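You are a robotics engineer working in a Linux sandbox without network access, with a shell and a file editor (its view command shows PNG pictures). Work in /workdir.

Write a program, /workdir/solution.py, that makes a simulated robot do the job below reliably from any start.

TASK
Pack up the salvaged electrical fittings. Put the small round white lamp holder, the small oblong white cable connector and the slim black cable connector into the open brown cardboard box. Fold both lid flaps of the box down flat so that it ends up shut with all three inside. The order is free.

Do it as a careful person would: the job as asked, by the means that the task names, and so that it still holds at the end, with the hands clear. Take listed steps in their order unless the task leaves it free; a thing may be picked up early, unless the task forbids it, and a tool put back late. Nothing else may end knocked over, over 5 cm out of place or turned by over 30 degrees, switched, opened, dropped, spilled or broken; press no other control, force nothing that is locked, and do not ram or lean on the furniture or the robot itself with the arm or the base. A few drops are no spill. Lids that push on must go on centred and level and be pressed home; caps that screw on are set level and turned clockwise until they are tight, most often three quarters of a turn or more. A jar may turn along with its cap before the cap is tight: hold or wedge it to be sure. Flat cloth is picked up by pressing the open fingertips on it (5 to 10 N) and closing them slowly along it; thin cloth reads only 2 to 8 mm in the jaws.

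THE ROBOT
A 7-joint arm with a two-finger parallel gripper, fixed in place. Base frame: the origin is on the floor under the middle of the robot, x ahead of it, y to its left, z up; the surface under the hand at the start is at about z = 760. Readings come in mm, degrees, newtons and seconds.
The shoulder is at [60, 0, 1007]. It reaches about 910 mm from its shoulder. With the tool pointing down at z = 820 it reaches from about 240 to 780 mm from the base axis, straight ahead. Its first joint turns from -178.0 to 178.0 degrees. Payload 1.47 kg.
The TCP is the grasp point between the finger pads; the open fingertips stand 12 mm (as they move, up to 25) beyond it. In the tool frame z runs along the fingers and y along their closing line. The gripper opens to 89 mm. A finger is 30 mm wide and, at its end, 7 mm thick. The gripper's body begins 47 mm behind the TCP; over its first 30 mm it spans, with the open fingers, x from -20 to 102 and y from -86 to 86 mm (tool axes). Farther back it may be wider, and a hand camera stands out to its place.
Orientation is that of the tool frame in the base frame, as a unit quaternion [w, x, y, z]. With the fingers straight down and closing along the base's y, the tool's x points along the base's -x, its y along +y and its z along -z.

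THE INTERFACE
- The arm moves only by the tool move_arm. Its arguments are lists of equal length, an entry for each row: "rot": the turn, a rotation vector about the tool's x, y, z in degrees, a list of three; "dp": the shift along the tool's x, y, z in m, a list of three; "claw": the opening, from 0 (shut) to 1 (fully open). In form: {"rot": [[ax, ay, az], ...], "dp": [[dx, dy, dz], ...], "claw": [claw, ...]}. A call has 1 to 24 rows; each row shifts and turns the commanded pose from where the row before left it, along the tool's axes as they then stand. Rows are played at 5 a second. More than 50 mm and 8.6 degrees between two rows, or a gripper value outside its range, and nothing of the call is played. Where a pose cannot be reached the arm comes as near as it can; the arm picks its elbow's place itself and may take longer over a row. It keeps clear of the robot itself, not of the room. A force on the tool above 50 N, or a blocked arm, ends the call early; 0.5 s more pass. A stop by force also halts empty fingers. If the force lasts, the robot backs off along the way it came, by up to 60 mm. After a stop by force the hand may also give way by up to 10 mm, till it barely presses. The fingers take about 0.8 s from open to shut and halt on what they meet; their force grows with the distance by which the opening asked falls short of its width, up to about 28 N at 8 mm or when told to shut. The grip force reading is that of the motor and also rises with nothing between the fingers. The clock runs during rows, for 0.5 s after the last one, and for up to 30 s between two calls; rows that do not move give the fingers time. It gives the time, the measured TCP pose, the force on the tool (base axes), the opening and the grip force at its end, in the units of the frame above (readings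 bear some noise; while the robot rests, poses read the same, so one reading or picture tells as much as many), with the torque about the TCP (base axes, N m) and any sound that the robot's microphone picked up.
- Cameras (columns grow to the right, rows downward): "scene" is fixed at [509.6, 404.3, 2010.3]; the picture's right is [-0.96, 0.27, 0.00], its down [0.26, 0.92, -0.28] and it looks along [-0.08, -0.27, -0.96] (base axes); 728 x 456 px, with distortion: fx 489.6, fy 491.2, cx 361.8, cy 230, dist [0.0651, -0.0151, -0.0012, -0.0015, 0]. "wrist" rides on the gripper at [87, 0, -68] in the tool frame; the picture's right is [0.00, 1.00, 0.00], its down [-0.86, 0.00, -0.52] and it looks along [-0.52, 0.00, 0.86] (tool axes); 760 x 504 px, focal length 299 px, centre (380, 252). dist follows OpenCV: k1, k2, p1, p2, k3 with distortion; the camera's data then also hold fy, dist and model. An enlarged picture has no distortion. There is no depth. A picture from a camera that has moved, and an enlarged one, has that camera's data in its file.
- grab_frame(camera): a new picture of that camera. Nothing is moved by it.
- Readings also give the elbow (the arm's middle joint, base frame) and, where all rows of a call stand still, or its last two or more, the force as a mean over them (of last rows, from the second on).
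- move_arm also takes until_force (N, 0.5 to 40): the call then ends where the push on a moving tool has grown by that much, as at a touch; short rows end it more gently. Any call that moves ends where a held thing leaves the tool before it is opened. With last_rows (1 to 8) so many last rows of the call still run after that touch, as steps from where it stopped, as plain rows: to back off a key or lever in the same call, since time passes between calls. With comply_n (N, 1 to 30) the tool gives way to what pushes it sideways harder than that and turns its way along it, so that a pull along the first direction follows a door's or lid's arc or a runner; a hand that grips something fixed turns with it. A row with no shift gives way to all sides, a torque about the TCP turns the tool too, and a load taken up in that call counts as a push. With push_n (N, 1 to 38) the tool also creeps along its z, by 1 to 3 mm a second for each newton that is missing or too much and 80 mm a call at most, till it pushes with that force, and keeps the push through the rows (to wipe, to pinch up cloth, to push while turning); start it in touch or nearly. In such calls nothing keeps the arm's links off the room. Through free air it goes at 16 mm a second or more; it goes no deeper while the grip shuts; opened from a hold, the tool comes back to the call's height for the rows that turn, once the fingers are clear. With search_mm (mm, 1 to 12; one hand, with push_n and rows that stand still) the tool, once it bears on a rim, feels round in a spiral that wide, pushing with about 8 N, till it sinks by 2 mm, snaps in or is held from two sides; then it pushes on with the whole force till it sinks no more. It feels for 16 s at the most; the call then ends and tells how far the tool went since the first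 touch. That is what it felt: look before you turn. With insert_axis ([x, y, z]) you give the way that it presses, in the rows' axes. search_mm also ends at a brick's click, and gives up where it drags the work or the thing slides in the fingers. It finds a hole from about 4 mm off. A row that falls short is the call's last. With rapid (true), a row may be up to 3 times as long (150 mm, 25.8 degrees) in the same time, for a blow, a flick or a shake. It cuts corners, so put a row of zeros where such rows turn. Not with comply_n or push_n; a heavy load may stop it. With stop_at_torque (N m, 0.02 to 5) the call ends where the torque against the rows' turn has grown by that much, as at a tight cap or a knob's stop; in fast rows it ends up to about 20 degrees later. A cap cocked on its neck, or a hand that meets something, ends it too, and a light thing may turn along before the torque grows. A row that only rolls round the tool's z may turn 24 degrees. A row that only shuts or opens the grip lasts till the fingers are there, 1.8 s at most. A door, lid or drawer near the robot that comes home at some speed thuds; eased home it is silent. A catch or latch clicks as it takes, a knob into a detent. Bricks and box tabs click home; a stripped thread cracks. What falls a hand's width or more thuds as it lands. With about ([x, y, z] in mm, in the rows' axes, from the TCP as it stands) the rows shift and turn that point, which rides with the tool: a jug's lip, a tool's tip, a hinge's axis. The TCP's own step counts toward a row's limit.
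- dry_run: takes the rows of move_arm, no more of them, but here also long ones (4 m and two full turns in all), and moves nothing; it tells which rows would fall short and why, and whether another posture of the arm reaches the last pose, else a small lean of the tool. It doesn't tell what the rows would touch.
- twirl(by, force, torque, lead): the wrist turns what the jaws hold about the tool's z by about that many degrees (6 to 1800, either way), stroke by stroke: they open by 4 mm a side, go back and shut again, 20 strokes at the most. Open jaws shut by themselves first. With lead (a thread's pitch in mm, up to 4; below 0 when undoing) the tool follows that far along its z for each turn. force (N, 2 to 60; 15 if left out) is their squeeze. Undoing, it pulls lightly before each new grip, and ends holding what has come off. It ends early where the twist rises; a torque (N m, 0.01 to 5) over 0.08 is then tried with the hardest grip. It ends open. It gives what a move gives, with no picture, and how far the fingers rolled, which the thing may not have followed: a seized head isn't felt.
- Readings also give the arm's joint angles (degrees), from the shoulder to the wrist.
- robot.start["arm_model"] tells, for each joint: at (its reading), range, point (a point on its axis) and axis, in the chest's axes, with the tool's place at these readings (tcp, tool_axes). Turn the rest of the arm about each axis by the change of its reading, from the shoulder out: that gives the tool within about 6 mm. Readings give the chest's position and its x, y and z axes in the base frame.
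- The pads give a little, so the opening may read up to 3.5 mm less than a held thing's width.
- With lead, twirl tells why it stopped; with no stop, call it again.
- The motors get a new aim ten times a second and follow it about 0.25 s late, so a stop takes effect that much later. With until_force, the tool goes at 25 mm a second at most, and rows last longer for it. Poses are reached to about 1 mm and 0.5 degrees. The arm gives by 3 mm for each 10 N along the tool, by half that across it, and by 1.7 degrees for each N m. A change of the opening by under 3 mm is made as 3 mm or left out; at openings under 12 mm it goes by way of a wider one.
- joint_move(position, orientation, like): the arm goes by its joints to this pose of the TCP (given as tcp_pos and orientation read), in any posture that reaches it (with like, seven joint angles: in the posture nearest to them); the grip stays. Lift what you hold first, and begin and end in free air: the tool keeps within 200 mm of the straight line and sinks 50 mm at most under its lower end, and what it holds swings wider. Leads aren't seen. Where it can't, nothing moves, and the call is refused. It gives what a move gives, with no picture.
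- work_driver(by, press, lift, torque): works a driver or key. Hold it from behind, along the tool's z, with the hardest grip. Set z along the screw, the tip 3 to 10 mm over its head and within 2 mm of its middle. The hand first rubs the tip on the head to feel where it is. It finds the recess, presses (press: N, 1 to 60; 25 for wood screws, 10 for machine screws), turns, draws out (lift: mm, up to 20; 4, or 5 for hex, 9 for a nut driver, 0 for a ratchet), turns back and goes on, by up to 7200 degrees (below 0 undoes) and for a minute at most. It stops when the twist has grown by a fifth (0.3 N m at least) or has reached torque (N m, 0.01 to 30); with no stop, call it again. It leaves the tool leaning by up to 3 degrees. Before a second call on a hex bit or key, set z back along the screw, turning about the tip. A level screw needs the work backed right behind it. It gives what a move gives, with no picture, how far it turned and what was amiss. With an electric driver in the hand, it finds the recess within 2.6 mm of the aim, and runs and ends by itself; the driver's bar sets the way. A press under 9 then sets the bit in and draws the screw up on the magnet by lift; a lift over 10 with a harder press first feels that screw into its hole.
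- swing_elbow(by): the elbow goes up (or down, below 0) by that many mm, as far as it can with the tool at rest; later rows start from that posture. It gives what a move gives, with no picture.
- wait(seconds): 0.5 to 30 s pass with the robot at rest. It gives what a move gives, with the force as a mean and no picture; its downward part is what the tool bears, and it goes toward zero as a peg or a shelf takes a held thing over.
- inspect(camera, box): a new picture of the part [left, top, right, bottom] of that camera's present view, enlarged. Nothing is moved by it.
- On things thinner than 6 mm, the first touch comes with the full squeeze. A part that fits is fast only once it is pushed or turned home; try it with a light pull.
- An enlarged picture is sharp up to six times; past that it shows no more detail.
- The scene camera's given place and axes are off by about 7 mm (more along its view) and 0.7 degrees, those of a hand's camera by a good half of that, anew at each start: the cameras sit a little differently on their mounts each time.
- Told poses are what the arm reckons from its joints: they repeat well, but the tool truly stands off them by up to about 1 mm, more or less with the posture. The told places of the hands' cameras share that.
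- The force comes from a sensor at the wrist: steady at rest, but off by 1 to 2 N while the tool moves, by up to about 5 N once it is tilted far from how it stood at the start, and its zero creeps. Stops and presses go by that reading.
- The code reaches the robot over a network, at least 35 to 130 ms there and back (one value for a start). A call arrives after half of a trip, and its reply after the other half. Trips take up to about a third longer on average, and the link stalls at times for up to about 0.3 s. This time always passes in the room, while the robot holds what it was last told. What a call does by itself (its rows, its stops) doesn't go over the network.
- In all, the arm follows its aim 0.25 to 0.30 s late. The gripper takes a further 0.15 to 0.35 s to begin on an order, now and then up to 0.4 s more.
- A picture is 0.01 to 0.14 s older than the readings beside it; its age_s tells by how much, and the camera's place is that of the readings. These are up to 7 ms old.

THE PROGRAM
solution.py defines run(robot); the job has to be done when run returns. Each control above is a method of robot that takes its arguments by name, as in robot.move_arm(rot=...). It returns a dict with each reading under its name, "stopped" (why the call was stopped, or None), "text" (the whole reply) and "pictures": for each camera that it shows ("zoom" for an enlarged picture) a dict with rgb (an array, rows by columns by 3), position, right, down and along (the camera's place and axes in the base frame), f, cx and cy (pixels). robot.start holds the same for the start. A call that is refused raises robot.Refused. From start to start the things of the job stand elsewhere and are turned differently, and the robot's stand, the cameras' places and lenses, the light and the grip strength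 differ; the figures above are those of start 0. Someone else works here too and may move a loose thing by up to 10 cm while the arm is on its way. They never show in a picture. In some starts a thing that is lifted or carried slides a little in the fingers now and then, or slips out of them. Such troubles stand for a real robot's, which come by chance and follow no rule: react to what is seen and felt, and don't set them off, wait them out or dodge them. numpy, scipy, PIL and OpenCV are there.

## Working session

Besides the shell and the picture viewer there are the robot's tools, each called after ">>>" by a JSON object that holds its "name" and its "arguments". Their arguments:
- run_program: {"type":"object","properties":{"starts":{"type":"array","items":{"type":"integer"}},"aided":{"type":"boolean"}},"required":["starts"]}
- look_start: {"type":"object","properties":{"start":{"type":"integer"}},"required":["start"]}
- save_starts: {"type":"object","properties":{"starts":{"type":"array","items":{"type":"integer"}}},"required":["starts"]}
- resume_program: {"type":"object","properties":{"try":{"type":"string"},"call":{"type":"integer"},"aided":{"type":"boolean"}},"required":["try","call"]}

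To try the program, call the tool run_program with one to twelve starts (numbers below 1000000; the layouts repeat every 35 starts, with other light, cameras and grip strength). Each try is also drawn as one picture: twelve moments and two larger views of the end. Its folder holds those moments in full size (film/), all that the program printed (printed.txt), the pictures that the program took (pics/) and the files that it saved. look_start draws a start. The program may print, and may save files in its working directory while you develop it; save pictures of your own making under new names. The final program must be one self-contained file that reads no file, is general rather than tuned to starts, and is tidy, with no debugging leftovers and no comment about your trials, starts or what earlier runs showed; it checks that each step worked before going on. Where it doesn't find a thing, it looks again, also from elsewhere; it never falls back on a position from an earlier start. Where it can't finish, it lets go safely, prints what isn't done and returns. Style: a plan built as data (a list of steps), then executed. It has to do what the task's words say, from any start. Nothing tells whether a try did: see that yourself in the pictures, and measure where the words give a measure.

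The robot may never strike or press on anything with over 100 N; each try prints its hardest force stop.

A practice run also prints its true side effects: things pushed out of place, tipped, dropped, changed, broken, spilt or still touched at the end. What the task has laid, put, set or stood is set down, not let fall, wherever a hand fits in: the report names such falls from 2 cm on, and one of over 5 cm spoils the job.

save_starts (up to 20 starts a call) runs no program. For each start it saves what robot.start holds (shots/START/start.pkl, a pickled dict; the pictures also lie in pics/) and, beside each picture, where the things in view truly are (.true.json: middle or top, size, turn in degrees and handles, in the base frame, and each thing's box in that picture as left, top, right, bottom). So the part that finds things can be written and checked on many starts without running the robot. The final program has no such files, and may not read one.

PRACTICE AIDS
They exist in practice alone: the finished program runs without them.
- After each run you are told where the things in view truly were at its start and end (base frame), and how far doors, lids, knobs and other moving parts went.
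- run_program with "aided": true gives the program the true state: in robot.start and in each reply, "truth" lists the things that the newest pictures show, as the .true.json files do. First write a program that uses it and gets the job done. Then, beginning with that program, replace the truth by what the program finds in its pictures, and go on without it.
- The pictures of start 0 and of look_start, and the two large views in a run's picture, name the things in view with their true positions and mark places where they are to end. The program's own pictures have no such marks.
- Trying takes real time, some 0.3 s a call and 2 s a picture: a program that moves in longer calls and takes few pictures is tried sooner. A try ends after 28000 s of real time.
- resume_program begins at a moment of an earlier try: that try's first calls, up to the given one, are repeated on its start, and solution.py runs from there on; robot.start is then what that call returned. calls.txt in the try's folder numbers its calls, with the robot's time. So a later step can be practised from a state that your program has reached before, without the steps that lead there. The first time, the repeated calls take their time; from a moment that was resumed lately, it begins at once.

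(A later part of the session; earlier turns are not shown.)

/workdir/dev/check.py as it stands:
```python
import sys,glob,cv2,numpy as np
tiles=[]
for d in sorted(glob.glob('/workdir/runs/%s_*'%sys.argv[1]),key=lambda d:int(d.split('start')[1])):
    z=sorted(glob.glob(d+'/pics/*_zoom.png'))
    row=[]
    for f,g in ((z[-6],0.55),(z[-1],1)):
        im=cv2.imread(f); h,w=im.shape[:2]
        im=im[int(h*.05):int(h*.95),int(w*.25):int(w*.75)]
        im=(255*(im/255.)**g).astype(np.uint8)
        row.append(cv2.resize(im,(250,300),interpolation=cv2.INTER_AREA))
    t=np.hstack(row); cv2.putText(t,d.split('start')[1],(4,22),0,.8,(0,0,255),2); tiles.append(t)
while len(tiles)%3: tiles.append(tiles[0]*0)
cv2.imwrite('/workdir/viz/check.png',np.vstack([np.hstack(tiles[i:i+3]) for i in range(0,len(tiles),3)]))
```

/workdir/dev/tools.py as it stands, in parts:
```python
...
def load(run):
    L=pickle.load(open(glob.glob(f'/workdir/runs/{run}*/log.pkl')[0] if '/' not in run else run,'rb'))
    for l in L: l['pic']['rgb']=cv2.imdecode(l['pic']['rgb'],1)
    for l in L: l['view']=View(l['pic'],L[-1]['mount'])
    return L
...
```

View /workdir/viz/check.png

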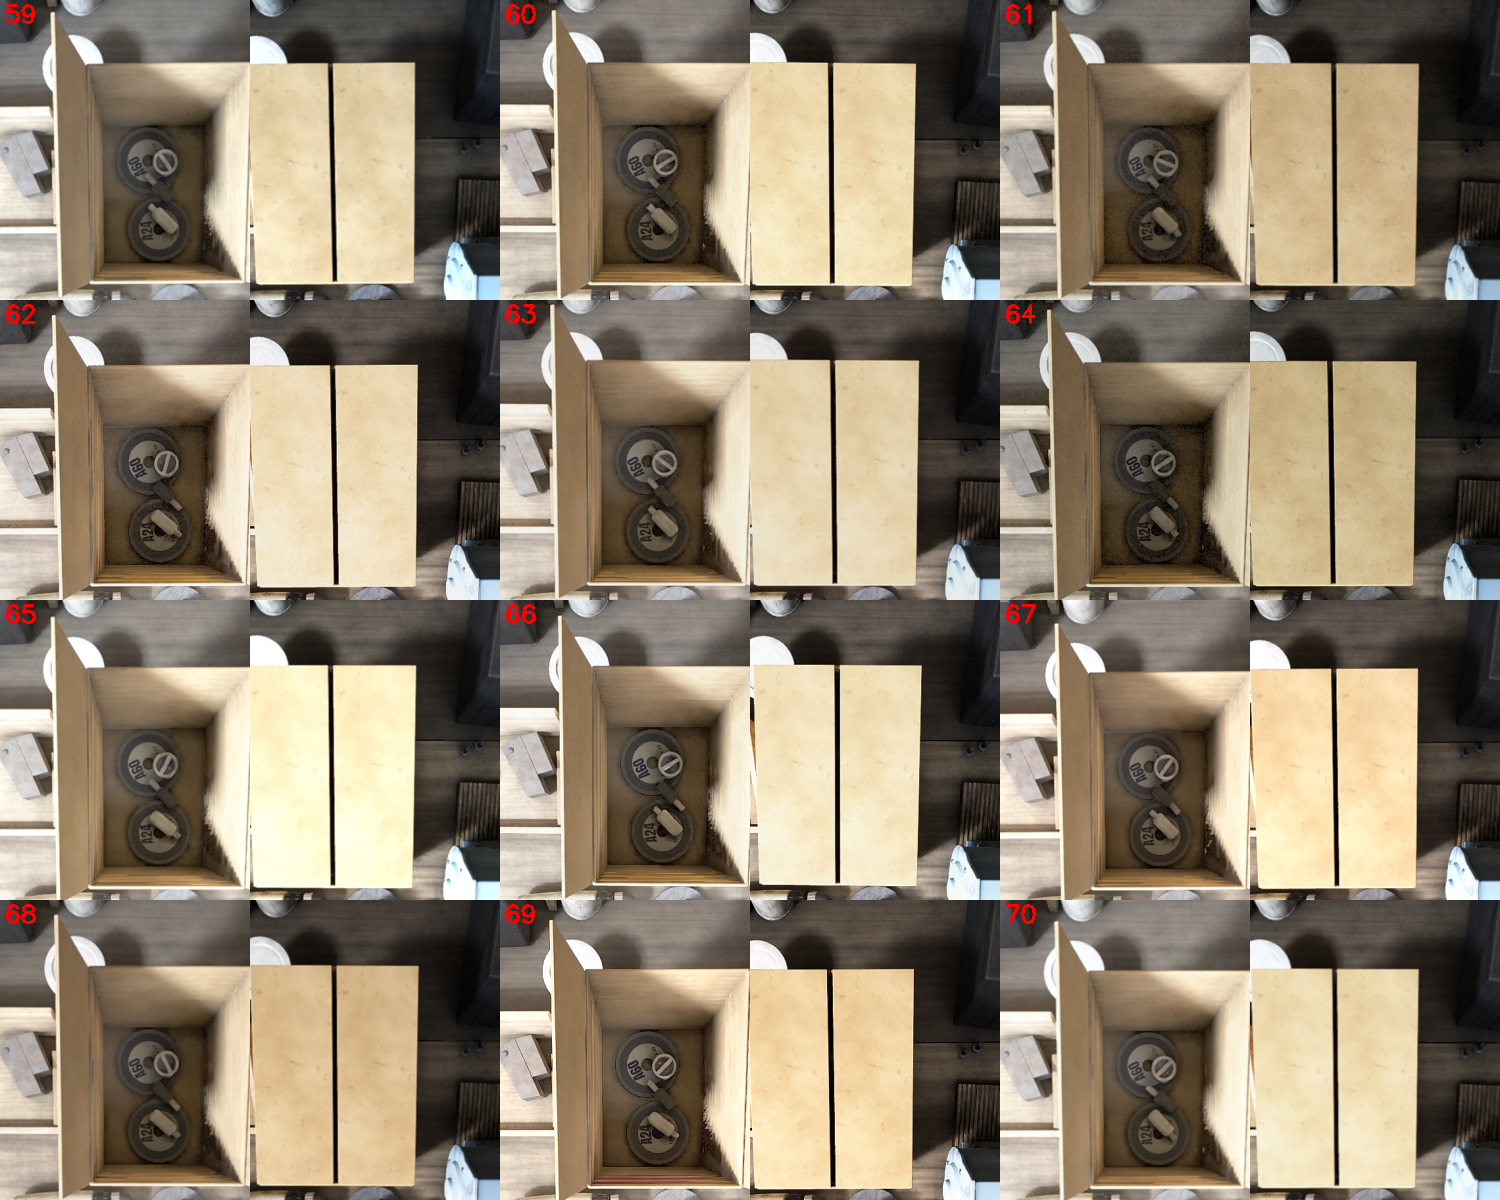

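View /workdir/viz/miss.png

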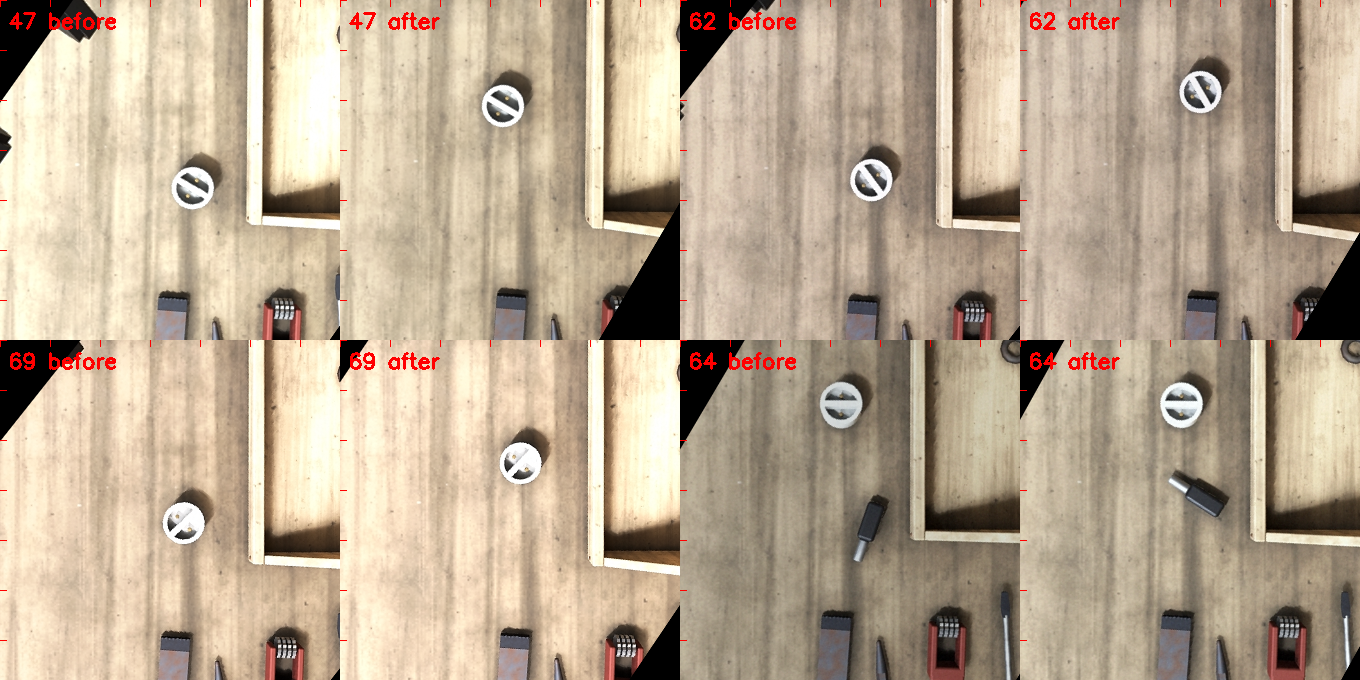

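>>> {"name": "run_program", "arguments": {"starts": [71,72,73,74,75,76,77,78,79,80,81], "aided": false}}

```text
start 71: the program ran to its end; ended at 295 s after 141 calls; force stops 0; side effects: none; picture: runs/022_start71/film.png
truly, at the start (base frame, mm): white lamp holder middle [533.0, 290.0, 772.0], turned -153.0 degrees; white cable connector middle [351.0, 450.0, 769.0], turned -30.0 degrees; black cable connector middle [498.0, 405.0, 767.0], turned 55.0 degrees; back box flap middle [660.0, -26.0, 1025.0], turned to 100.0 degrees (shut 0.0, open 150.0); front box flap middle [660.0, -234.0, 1025.0], turned to 100.0 degrees (shut 0.0, open 150.0); drill direction switch middle [445.0, 32.0, 809.0], slid to 0.0 (shut 0.0, open 5.0); electric drill middle [392.0, 50.0, 797.0], turned -90.0 degrees; drill trigger middle [419.0, 16.0, 793.0], slid to -0.0 (shut 0.0, open 8.0); angle grinder switch middle [358.0, -130.0, 817.0], slid to -0.0 (shut 0.0, open 9.0); drill torque collar middle [468.0, -37.0, 790.0], turned to 0.0 degrees (shut 0.0, open 120.0); spindle lock button middle [439.0, -179.0, 844.0], slid to -0.0 (shut 0.0, open 3.0)
truly, at the end (base frame, mm): back box flap middle [660.0, -81.0, 981.0], turned to -0.0 degrees (shut 0.0, open 150.0); front box flap middle [660.0, -179.0, 981.0], turned to -0.0 degrees (shut 0.0, open 150.0); bench grinder switch middle [441.0, -326.0, 888.0], turned to 0.0 degrees (shut 0.0, open 60.0); cardboard box middle [660.0, -130.0, 869.0], turned 0.0 degrees
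truly, parts that move: back box flap turns from 0 (shut) to 150 (open) degrees: 100 at the start, -0 to 100.1 on the way, -0 at the end; front box flap turns from 0 (shut) to 150 (open) degrees: 100 at the start, -0 to 100.1 on the way, -0 at the end; drill direction switch slides from 0 (shut) to 5 (open) mm: 0 at the start, 0 to 0 on the way, 0 at the end; drill trigger slides from 0 (shut) to 8 (open) mm: -0 at the start, -0 to -0 on the way, -0 at the end; angle grinder switch slides from 0 (shut) to 9 (open) mm: -0 at the start, -0 to -0 on the way, -0 at the end; drill torque collar turns from 0 (shut) to 120 (open) degrees: 0 at the start, 0 to 0 on the way, 0 at the end; spindle lock button slides from 0 (shut) to 3 (open) mm: -0 at the start, -0 to -0 on the way, -0 at the end; drill chuck turns from 0 (shut) to 360 (open) degrees: 0 at the start, 0 to 0 on the way, 0 at the end
Done: the three fittings are in the box, and it is shut.

start 72: the program ran to its end; ended at 297 s after 141 calls; force stops 0; side effects: none; picture: runs/022_start72/film.png
truly, at the start (base frame, mm): white lamp holder middle [553.0, 135.0, 772.0], turned 39.0 degrees; cardboard box top [660.0, -130.0, 764.0], turned 0.0 degrees; white cable connector middle [334.0, 302.0, 769.0], turned 90.0 degrees; black cable connector middle [534.0, 264.0, 767.0], turned -31.0 degrees; back box flap middle [660.0, -26.0, 1025.0], turned to 100.0 degrees (shut 0.0, open 150.0); front box flap middle [660.0, -234.0, 1025.0], turned to 100.0 degrees (shut 0.0, open 150.0)
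truly, at the end (base frame, mm): back box flap middle [660.0, -81.0, 981.0], turned to -0.0 degrees (shut 0.0, open 150.0); front box flap middle [660.0, -179.0, 981.0], turned to -0.0 degrees (shut 0.0, open 150.0); bench grinder switch middle [441.0, -326.0, 888.0], turned to 0.0 degrees (shut 0.0, open 60.0); cardboard box middle [660.0, -130.0, 869.0], turned 0.0 degrees
truly, parts that move: back box flap turns from 0 (shut) to 150 (open) degrees: 100 at the start, -0 to 100.1 on the way, -0 at the end; front box flap turns from 0 (shut) to 150 (open) degrees: 100 at the start, -0 to 100.1 on the way, -0 at the end; spindle lock button slides from 0 (shut) to 3 (open) mm: -0 at the start, -0 to -0 on the way, -0 at the end; drill direction switch slides from 0 (shut) to 5 (open) mm: 0 at the start, 0 to 0 on the way, 0 at the end; drill trigger slides from 0 (shut) to 8 (open) mm: -0 at the start, -0 to -0 on the way, -0 at the end; angle grinder switch slides from 0 (shut) to 9 (open) mm: -0 at the start, -0 to -0 on the way, -0 at the end; drill torque collar turns from 0 (shut) to 120 (open) degrees: 0 at the start, 0 to 0 on the way, 0 at the end; drill chuck turns from 0 (shut) to 360 (open) degrees: 0 at the start, 0 to 0 on the way, 0 at the end
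Done: the three fittings are in the box, and it is shut.

start 73: the program ran to its end; ended at 290 s after 141 calls; force stops 0; side effects: none; picture: runs/022_start73/film.png
truly, at the start (base frame, mm): white lamp holder middle [499.0, 227.0, 772.0], turned 126.0 degrees; cardboard box top [660.0, -130.0, 764.0], turned 0.0 degrees; white cable connector middle [361.0, 382.0, 769.0], turned 155.0 degrees; black cable connector middle [496.0, 296.0, 767.0], turned -23.0 degrees; back box flap middle [660.0, -26.0, 1025.0], turned to 100.0 degrees (shut 0.0, open 150.0); front box flap middle [660.0, -234.0, 1025.0], turned to 100.0 degrees (shut 0.0, open 150.0); spindle lock button middle [439.0, -179.0, 844.0], slid to -0.0 (shut 0.0, open 3.0); bench grinder switch middle [441.0, -326.0, 888.0], turned to 0.0 degrees (shut 0.0, open 60.0); angle grinder switch middle [358.0, -130.0, 817.0], slid to -0.0 (shut 0.0, open 9.0)
truly, at the end (base frame, mm): back box flap middle [660.0, -81.0, 981.0], turned to -0.0 degrees (shut 0.0, open 150.0); front box flap middle [660.0, -179.0, 981.0], turned to -0.0 degrees (shut 0.0, open 150.0); bench grinder switch middle [441.0, -326.0, 888.0], turned to 0.0 degrees (shut 0.0, open 60.0); cardboard box middle [660.0, -130.0, 869.0], turned 0.0 degrees
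truly, parts that move: back box flap turns from 0 (shut) to 150 (open) degrees: 100 at the start, -0 to 100 on the way, -0 at the end; front box flap turns from 0 (shut) to 150 (open) degrees: 100 at the start, -0 to 100.1 on the way, -0 at the end; spindle lock button slides from 0 (shut) to 3 (open) mm: -0 at the start, -0 to -0 on the way, -0 at the end; bench grinder switch turns from 0 (shut) to 60 (open) degrees: 0 at the start, 0 to 0 on the way, 0 at the end; angle grinder switch slides from 0 (shut) to 9 (open) mm: -0 at the start, -0 to -0 on the way, -0 at the end; drill direction switch slides from 0 (shut) to 5 (open) mm: 0 at the start, 0 to 0 on the way, 0 at the end; drill trigger slides from 0 (shut) to 8 (open) mm: -0 at the start, -0 to -0 on the way, -0 at the end; drill torque collar turns from 0 (shut) to 120 (open) degrees: 0 at the start, 0 to 0 on the way, 0 at the end
Done: the three fittings are in the box, and it is shut.

start 74: the program ran to its end; ended at 297 s after 141 calls; force stops 0; side effects: none; picture: runs/022_start74/film.png
truly, at the start (base frame, mm): white lamp holder middle [547.0, 365.0, 772.0], turned 34.0 degrees; cardboard box top [660.0, -80.0, 764.0], turned 0.0 degrees; white cable connector middle [358.0, 392.0, 769.0], turned 36.0 degrees; black cable connector middle [393.0, 566.0, 767.0], turned 173.0 degrees; back box flap middle [660.0, 24.0, 1025.0], turned to 100.0 degrees (shut 0.0, open 150.0); front box flap middle [660.0, -184.0, 1025.0], turned to 100.0 degrees (shut 0.0, open 150.0)
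truly, at the end (base frame, mm): back box flap middle [660.0, -31.0, 981.0], turned to -0.0 degrees (shut 0.0, open 150.0); front box flap middle [660.0, -129.0, 981.0], turned to -0.0 degrees (shut 0.0, open 150.0); bench grinder switch middle [441.0, -276.0, 888.0], turned to 0.0 degrees (shut 0.0, open 60.0); cardboard box middle [660.0, -80.0, 869.0], turned 0.0 degrees
truly, parts that move: back box flap turns from 0 (shut) to 150 (open) degrees: 100 at the start, -0 to 100 on the way, -0 at the end; front box flap turns from 0 (shut) to 150 (open) degrees: 100 at the start, -0 to 100.1 on the way, -0 at the end; spindle lock button slides from 0 (shut) to 3 (open) mm: -0 at the start, -0 to -0 on the way, -0 at the end; bench grinder switch turns from 0 (shut) to 60 (open) degrees: 0 at the start, 0 to 0 on the way, 0 at the end; angle grinder switch slides from 0 (shut) to 9 (open) mm: -0 at the start, -0 to -0 on the way, -0 at the end; drill direction switch slides from 0 (shut) to 5 (open) mm: 0 at the start, 0 to 0 on the way, 0 at the end; drill trigger slides from 0 (shut) to 8 (open) mm: -0 at the start, -0 to -0 on the way, -0 at the end; drill torque collar turns from 0 (shut) to 120 (open) degrees: 0 at the start, 0 to 0 on the way, 0 at the end
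Done: the three fittings are in the box, and it is shut.

start 75: the program ran to its end; ended at 292 s after 141 calls; force stops 0; side effects: none; picture: runs/022_start75/film.png
truly, at the start (base frame, mm): white lamp holder middle [532.0, 366.0, 772.0], turned 103.0 degrees; cardboard box top [660.0, -130.0, 764.0], turned 0.0 degrees; white cable connector middle [381.0, 224.0, 769.0], turned -159.0 degrees; black cable connector middle [493.0, 262.0, 767.0], turned -2.0 degrees; back box flap middle [660.0, -26.0, 1025.0], turned to 100.0 degrees (shut 0.0, open 150.0); front box flap middle [660.0, -234.0, 1025.0], turned to 100.0 degrees (shut 0.0, open 150.0)
truly, at the end (base frame, mm): white lamp holder middle [711.0, -148.0, 782.0], turned 178.0 degrees; cardboard box top [660.0, -130.0, 764.0], turned 0.0 degrees; white cable connector middle [617.0, -146.0, 779.0], turned 135.0 degrees; black cable connector middle [669.0, -143.0, 777.0], turned 45.0 degrees; back box flap middle [660.0, -81.0, 981.0], turned to -0.0 degrees (shut 0.0, open 150.0); front box flap middle [660.0, -179.0, 981.0], turned to -0.0 degrees (shut 0.0, open 150.0); bench grinder switch middle [441.0, -326.0, 888.0], turned to 0.0 degrees (shut 0.0, open 60.0); cardboard box middle [660.0, -130.0, 869.0], turned 0.0 degrees
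truly, parts that move: back box flap turns from 0 (shut) to 150 (open) degrees: 100 at the start, -0 to 100 on the way, -0 at the end; front box flap turns from 0 (shut) to 150 (open) degrees: 100 at the start, -0 to 100.1 on the way, -0 at the end; spindle lock button slides from 0 (shut) to 3 (open) mm: -0 at the start, -0 to -0 on the way, -0 at the end; drill direction switch slides from 0 (shut) to 5 (open) mm: 0 at the start, 0 to 0 on the way, 0 at the end; drill trigger slides from 0 (shut) to 8 (open) mm: -0 at the start, -0 to -0 on the way, -0 at the end; angle grinder switch slides from 0 (shut) to 9 (open) mm: -0 at the start, -0 to -0 on the way, -0 at the end; drill torque collar turns from 0 (shut) to 120 (open) degrees: 0 at the start, 0 to 0 on the way, 0 at the end; drill chuck turns from 0 (shut) to 360 (open) degrees: 0 at the start, 0 to 0 on the way, 0 at the end
Done: the three fittings are in the box, and it is shut.

start 76: the program ran to its end; ended at 324 s after 159 calls; force stops 0; side effects: none; picture: runs/022_start76/film.png
truly, at the start (base frame, mm): white lamp holder middle [483.0, 210.0, 772.0], turned -180.0 degrees; white cable connector middle [406.0, 409.0, 769.0], turned 177.0 degrees; black cable connector middle [557.0, 221.0, 767.0], turned 57.0 degrees; back box flap middle [660.0, -26.0, 1025.0], turned to 100.0 degrees (shut 0.0, open 150.0); front box flap middle [660.0, -234.0, 1025.0], turned to 100.0 degrees (shut 0.0, open 150.0)
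truly, at the end (base frame, mm): back box flap middle [660.0, -81.0, 981.0], turned to -0.0 degrees (shut 0.0, open 150.0); front box flap middle [660.0, -179.0, 981.0], turned to -0.0 degrees (shut 0.0, open 150.0); bench grinder switch middle [441.0, -326.0, 888.0], turned to 0.0 degrees (shut 0.0, open 60.0); cardboard box middle [660.0, -130.0, 869.0], turned 0.0 degrees
truly, parts that move: back box flap turns from 0 (shut) to 150 (open) degrees: 100 at the start, -0 to 100.1 on the way, -0 at the end; front box flap turns from 0 (shut) to 150 (open) degrees: 100 at the start, -0 to 100.1 on the way, -0 at the end; spindle lock button slides from 0 (shut) to 3 (open) mm: -0 at the start, -0 to -0 on the way, -0 at the end; drill direction switch slides from 0 (shut) to 5 (open) mm: 0 at the start, 0 to 0 on the way, 0 at the end; drill trigger slides from 0 (shut) to 8 (open) mm: -0 at the start, -0 to -0 on the way, -0 at the end; angle grinder switch slides from 0 (shut) to 9 (open) mm: -0 at the start, -0 to -0 on the way, -0 at the end; drill torque collar turns from 0 (shut) to 120 (open) degrees: 0 at the start, 0 to 0 on the way, 0 at the end; drill chuck turns from 0 (shut) to 360 (open) degrees: 0 at the start, 0 to 0 on the way, 0 at the end
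Setback (put the black cable connector into the box): the fingers did not close on the black cable connector
Done: the three fittings are in the box, and it is shut.

start 77: the program ran to its end; ended at 300 s after 141 calls; force stops 0; side effects: none; picture: runs/022_start77/film.png
truly, at the start (base frame, mm): white lamp holder middle [507.0, 241.0, 772.0], turned 169.0 degrees; cardboard box top [660.0, -130.0, 764.0], turned 0.0 degrees; white cable connector middle [312.0, 197.0, 769.0], turned 34.0 degrees; black cable connector middle [509.0, 374.0, 767.0], turned -103.0 degrees; back box flap middle [660.0, -26.0, 1025.0], turned to 100.0 degrees (shut 0.0, open 150.0); front box flap middle [660.0, -234.0, 1025.0], turned to 100.0 degrees (shut 0.0, open 150.0)
truly, at the end (base frame, mm): back box flap middle [660.0, -81.0, 981.0], turned to -0.0 degrees (shut 0.0, open 150.0); front box flap middle [660.0, -179.0, 981.0], turned to -0.0 degrees (shut 0.0, open 150.0); bench grinder switch middle [441.0, -326.0, 888.0], turned to 0.0 degrees (shut 0.0, open 60.0); cardboard box middle [660.0, -130.0, 869.0], turned 0.0 degrees
truly, parts that move: back box flap turns from 0 (shut) to 150 (open) degrees: 100 at the start, -0 to 100 on the way, -0 at the end; front box flap turns from 0 (shut) to 150 (open) degrees: 100 at the start, -0 to 100.1 on the way, -0 at the end; spindle lock button slides from 0 (shut) to 3 (open) mm: -0 at the start, -0 to -0 on the way, -0 at the end; drill direction switch slides from 0 (shut) to 5 (open) mm: 0 at the start, 0 to 0 on the way, 0 at the end; drill trigger slides from 0 (shut) to 8 (open) mm: -0 at the start, -0 to -0 on the way, -0 at the end; angle grinder switch slides from 0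 (shut) to 9 (open) mm: -0 at the start, -0 to -0 on the way, -0 at the end; drill torque collar turns from 0 (shut) to 120 (open) degrees: 0 at the start, 0 to 0 on the way, 0 at the end; drill chuck turns from 0 (shut) to 360 (open) degrees: 0 at the start, 0 to 0 on the way, 0 at the end
Done: the three fittings are in the box, and it is shut.

start 78: the program ran to its end; ended at 296 s after 141 calls; force stops 0; side effects: none; picture: runs/022_start78/film.png
truly, at the start (base frame, mm): white lamp holder middle [517.0, 225.0, 772.0], turned 126.0 degrees; white cable connector middle [452.0, 377.0, 769.0], turned 121.0 degrees; black cable connector middle [324.0, 480.0, 767.0], turned 170.0 degrees; back box flap middle [660.0, -26.0, 1025.0], turned to 100.0 degrees (shut 0.0, open 150.0); front box flap middle [660.0, -234.0, 1025.0], turned to 100.0 degrees (shut 0.0, open 150.0); bench grinder switch middle [441.0, -326.0, 888.0], turned to 0.0 degrees (shut 0.0, open 60.0); spindle lock button middle [439.0, -179.0, 844.0], slid to -0.0 (shut 0.0, open 3.0); angle grinder switch middle [358.0, -130.0, 817.0], slid to -0.0 (shut 0.0, open 9.0); angle grinder middle [346.0, -217.0, 806.0], turned -90.0 degrees; grinding wheel middle [390.0, -490.0, 868.0], turned to 0.0 degrees (shut 0.0, open 360.0); grinding disc middle [443.0, -176.0, 767.0], turned to -0.0 degrees (shut 0.0, open 360.0); drill chuck middle [471.0, -71.0, 790.0], turned to 0.0 degrees (shut 0.0, open 360.0)
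truly, at the end (base frame, mm): back box flap middle [660.0, -81.0, 981.0], turned to -0.0 degrees (shut 0.0, open 150.0); front box flap middle [660.0, -179.0, 981.0], turned to -0.0 degrees (shut 0.0, open 150.0); bench grinder switch middle [441.0, -326.0, 888.0], turned to 0.0 degrees (shut 0.0, open 60.0); cardboard box middle [660.0, -130.0, 869.0], turned 0.0 degrees
truly, parts that move: back box flap turns from 0 (shut) to 150 (open) degrees: 100 at the start, -0 to 100 on the way, -0 at the end; front box flap turns from 0 (shut) to 150 (open) degrees: 100 at the start, -0 to 100.1 on the way, -0 at the end; bench grinder switch turns from 0 (shut) to 60 (open) degrees: 0 at the start, 0 to 0 on the way, 0 at the end; spindle lock button slides from 0 (shut) to 3 (open) mm: -0 at the start, -0 to -0 on the way, -0 at the end; angle grinder switch slides from 0 (shut) to 9 (open) mm: -0 at the start, -0 to -0 on the way, -0 at the end; grinding wheel turns from 0 (shut) to 360 (open) degrees: 0 at the start, 0 to 0 on the way, 0 at the end; grinding disc turns from 0 (shut) to 360 (open) degrees: -0 at the start, -0 to -0 on the way, -0 at the end; drill chuck turns from 0 (shut) to 360 (open) degrees: 0 at the start, 0 to 0 on the way, 0 at the end
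Done: the three fittings are in the box, and it is shut.

start 79: the program ran to its end; ended at 318 s after 159 calls; force stops 0; side effects: none; picture: runs/022_start79/film.png
truly, at the start (base frame, mm): white lamp holder middle [543.0, 227.0, 772.0], turned -118.0 degrees; cardboard box top [660.0, -180.0, 764.0], turned 0.0 degrees; white cable connector middle [370.0, 420.0, 769.0], turned 96.0 degrees; black cable connector middle [484.0, 314.0, 767.0], turned 24.0 degrees; back box flap middle [660.0, -76.0, 1025.0], turned to 100.0 degrees (shut 0.0, open 150.0); front box flap middle [660.0, -284.0, 1025.0], turned to 100.0 degrees (shut 0.0, open 150.0)
truly, at the end (base frame, mm): cardboard box top [660.0, -180.0, 764.0], turned 0.0 degrees; white cable connector middle [620.0, -195.0, 779.0], turned 136.0 degrees; back box flap middle [660.0, -131.0, 981.0], turned to -0.0 degrees (shut 0.0, open 150.0); front box flap middle [660.0, -229.0, 981.0], turned to -0.0 degrees (shut 0.0, open 150.0); bench grinder switch middle [441.0, -376.0, 888.0], turned to 0.0 degrees (shut 0.0, open 60.0); cardboard box middle [660.0, -180.0, 869.0], turned 0.0 degrees
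truly, parts that move: back box flap turns from 0 (shut) to 150 (open) degrees: 100 at the start, -0 to 100 on the way, -0 at the end; front box flap turns from 0 (shut) to 150 (open) degrees: 100 at the start, -0 to 100.1 on the way, -0 at the end; drill direction switch slides from 0 (shut) to 5 (open) mm: 0 at the start, 0 to 0 on the way, 0 at the end; drill trigger slides from 0 (shut) to 8 (open) mm: -0 at the start, -0 to -0 on the way, -0 at the end; drill torque collar turns from 0 (shut) to 120 (open) degrees: 0 at the start, 0 to 0 on the way, 0 at the end; bench grinder switch turns from 0 (shut) to 60 (open) degrees: 0 at the start, 0 to 0 on the way, 0 at the end; spindle lock button slides from 0 (shut) to 3 (open) mm: -0 at the start, -0 to -0 on the way, -0 at the end; drill chuck turns from 0 (shut) to 360 (open) degrees: 0 at the start, 0 to 0 on the way, 0 at the end
Setback (put the white lamp holder into the box): the fingers did not close on the white lamp holder
Done: the three fittings are in the box, and it is shut.

start 80: the program ran to its end; ended at 292 s after 141 calls; force stops 0; side effects: none; picture: runs/022_start80/film.png
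truly, at the start (base frame, mm): white lamp holder middle [551.0, 326.0, 772.0], turned 77.0 degrees; cardboard box top [710.0, -130.0, 764.0], turned 0.0 degrees; white cable connector middle [480.0, 421.0, 769.0], turned 172.0 degrees; black cable connector middle [434.0, 514.0, 767.0], turned 108.0 degrees; back box flap middle [710.0, -26.0, 1025.0], turned to 100.0 degrees (shut 0.0, open 150.0); front box flap middle [710.0, -234.0, 1025.0], turned to 100.0 degrees (shut 0.0, open 150.0)
truly, at the end (base frame, mm): white lamp holder middle [765.0, -150.0, 782.0], turned -179.0 degrees; black cable connector middle [719.0, -143.0, 777.0], turned 45.0 degrees; back box flap middle [710.0, -81.0, 981.0], turned to -0.0 degrees (shut 0.0, open 150.0); front box flap middle [710.0, -179.0, 981.0], turned to -0.0 degrees (shut 0.0, open 150.0); bench grinder switch middle [491.0, -326.0, 888.0], turned to 0.0 degrees (shut 0.0, open 60.0); cardboard box middle [710.0, -130.0, 869.0], turned 0.0 degrees
truly, parts that move: back box flap turns from 0 (shut) to 150 (open) degrees: 100 at the start, -0 to 100 on the way, -0 at the end; front box flap turns from 0 (shut) to 150 (open) degrees: 100 at the start, -0 to 100.1 on the way, -0 at the end; spindle lock button slides from 0 (shut) to 3 (open) mm: -0 at the start, -0 to -0 on the way, -0 at the end; drill direction switch slides from 0 (shut) to 5 (open) mm: 0 at the start, 0 to 0 on the way, 0 at the end; angle grinder switch slides from 0 (shut) to 9 (open) mm: -0 at the start, -0 to -0 on the way, -0 at the end; drill trigger slides from 0 (shut) to 8 (open) mm: -0 at the start, -0 to -0 on the way, -0 at the end; drill torque collar turns from 0 (shut) to 120 (open) degrees: 0 at the start, 0 to 0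 on the way, 0 at the end; drill chuck turns from 0 (shut) to 360 (open) degrees: 0 at the start, 0 to 0 on the way, 0 at the end
Done: the three fittings are in the box, and it is shut.

start 81: the program ran to its end; ended at 293 s after 141 calls; force stops 0; side effects: none; picture: runs/022_start81/film.png
truly, at the start (base frame, mm): white lamp holder middle [508.0, 330.0, 772.0], turned -91.0 degrees; white cable connector middle [391.0, 322.0, 769.0], turned 137.0 degrees; black cable connector middle [438.0, 493.0, 767.0], turned 82.0 degrees; back box flap middle [660.0, -26.0, 1025.0], turned to 100.0 degrees (shut 0.0, open 150.0); front box flap middle [660.0, -234.0, 1025.0], turned to 100.0 degrees (shut 0.0, open 150.0)
truly, at the end (base frame, mm): back box flap middle [660.0, -81.0, 981.0], turned to -0.0 degrees (shut 0.0, open 150.0); front box flap middle [660.0, -179.0, 981.0], turned to -0.0 degrees (shut 0.0, open 150.0); bench grinder switch middle [441.0, -326.0, 888.0], turned to 0.0 degrees (shut 0.0, open 60.0); cardboard box middle [660.0, -130.0, 869.0], turned 0.0 degrees
truly, parts that move: back box flap turns from 0 (shut) to 150 (open) degrees: 100 at the start, -0 to 100 on the way, -0 at the end; front box flap turns from 0 (shut) to 150 (open) degrees: 100 at the start, -0 to 100.1 on the way, -0 at the end; spindle lock button slides from 0 (shut) to 3 (open) mm: -0 at the start, -0 to -0 on the way, -0 at the end; drill direction switch slides from 0 (shut) to 5 (open) mm: 0 at the start, 0 to 0 on the way, 0 at the end; drill trigger slides from 0 (shut) to 8 (open) mm: -0 at the start, -0 to -0 on the way, -0 at the end; angle grinder switch slides from 0 (shut) to 9 (open) mm: -0 at the start, -0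 to -0 on the way, -0 at the end; drill torque collar turns from 0 (shut) to 120 (open) degrees: 0 at the start, 0 to 0 on the way, 0 at the end; drill chuck turns from 0 (shut) to 360 (open) degrees: 0 at the start, 0 to 0 on the way, 0 at the end
Done: the three fittings are in the box, and it is shut.
```

```bash
cd /workdir; python3 dev/check.py 022; python3 - <<'E'
import glob,cv2,json,numpy as np
rows=[]
for run,a,b in (('022_start76',18,24),('022_start79',28,34)):
    z=sorted(glob.glob(f'runs/{run}/pics/*_zoom.png'))
    row=[]
    for k in (a,b):
        j=json.load(open(z[k][:-3]+'json')); im=cv2.imread(z[k])
        eye=np.array(j['position']); R=np.array([j['right'],j['down'],j['along']])
        K=np.array([[j['f'],0,j['cx']],[0,j['f'],j['cy']],[0,0,1]])
        if k==a: low=eye[:2]-170
        P=np.c_[[1,0,0],[0,1,0],np.r_[low,775]-eye]
        t=cv2.warpPerspective(im,K@R@P,(340,340),flags=cv2.INTER_LINEAR|cv2.WARP_INVERSE_MAP)
        for g in range(0,340,50):
            cv2.line(t,(g,0),(g,6),(0,0,255),1); cv2.line(t,(0,g),(6,g),(0,0,255),1)
        cv2.putText(t,run[-2:]+(' before' if k==a else ' after'),(8,28),0,.7,(0,0,255),2); row.append(t)
    rows.append(np.hstack(row))
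cv2.imwrite('viz/miss.png',np.hstack(rows))
E
cmp solution.py keep/final_020.py && cmp solution.py runs/022_start81/solution.py && echo same; grep -nE 'open\(|pickle|truth|note\(' solution.py
```

```text
same
```

View /workdir/viz/check.png

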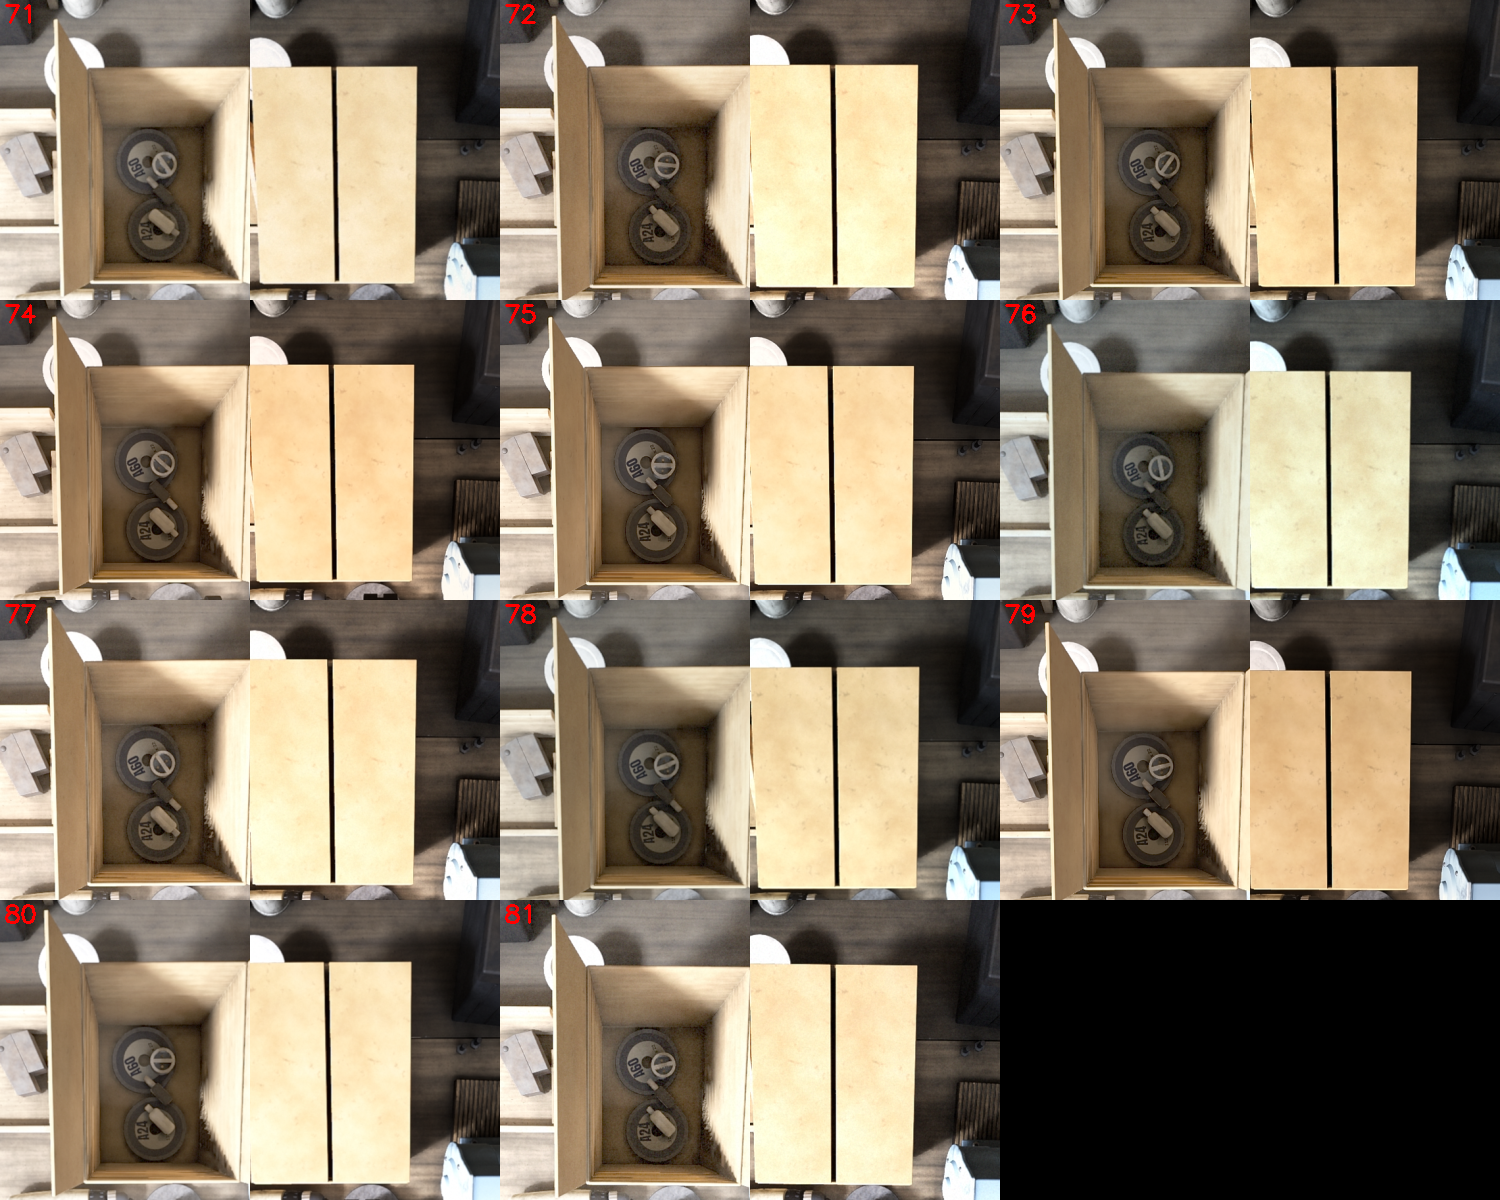

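View /workdir/viz/miss.png

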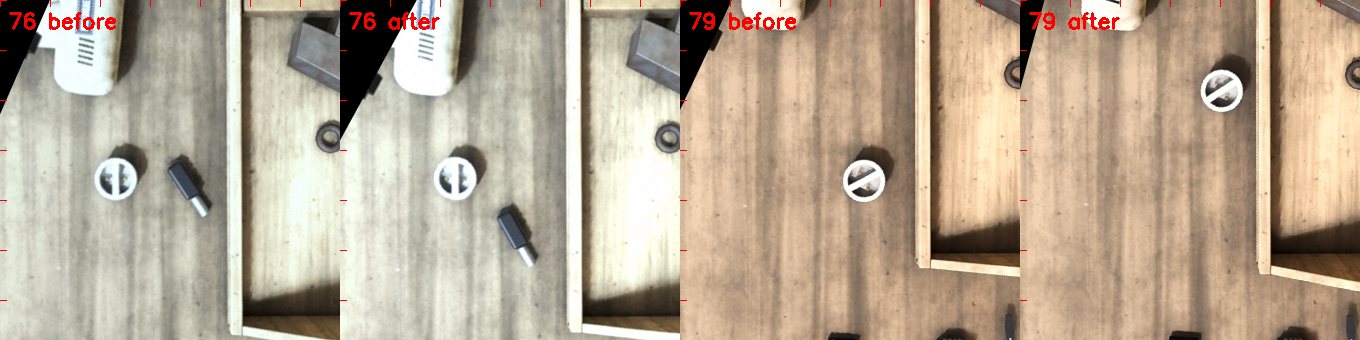

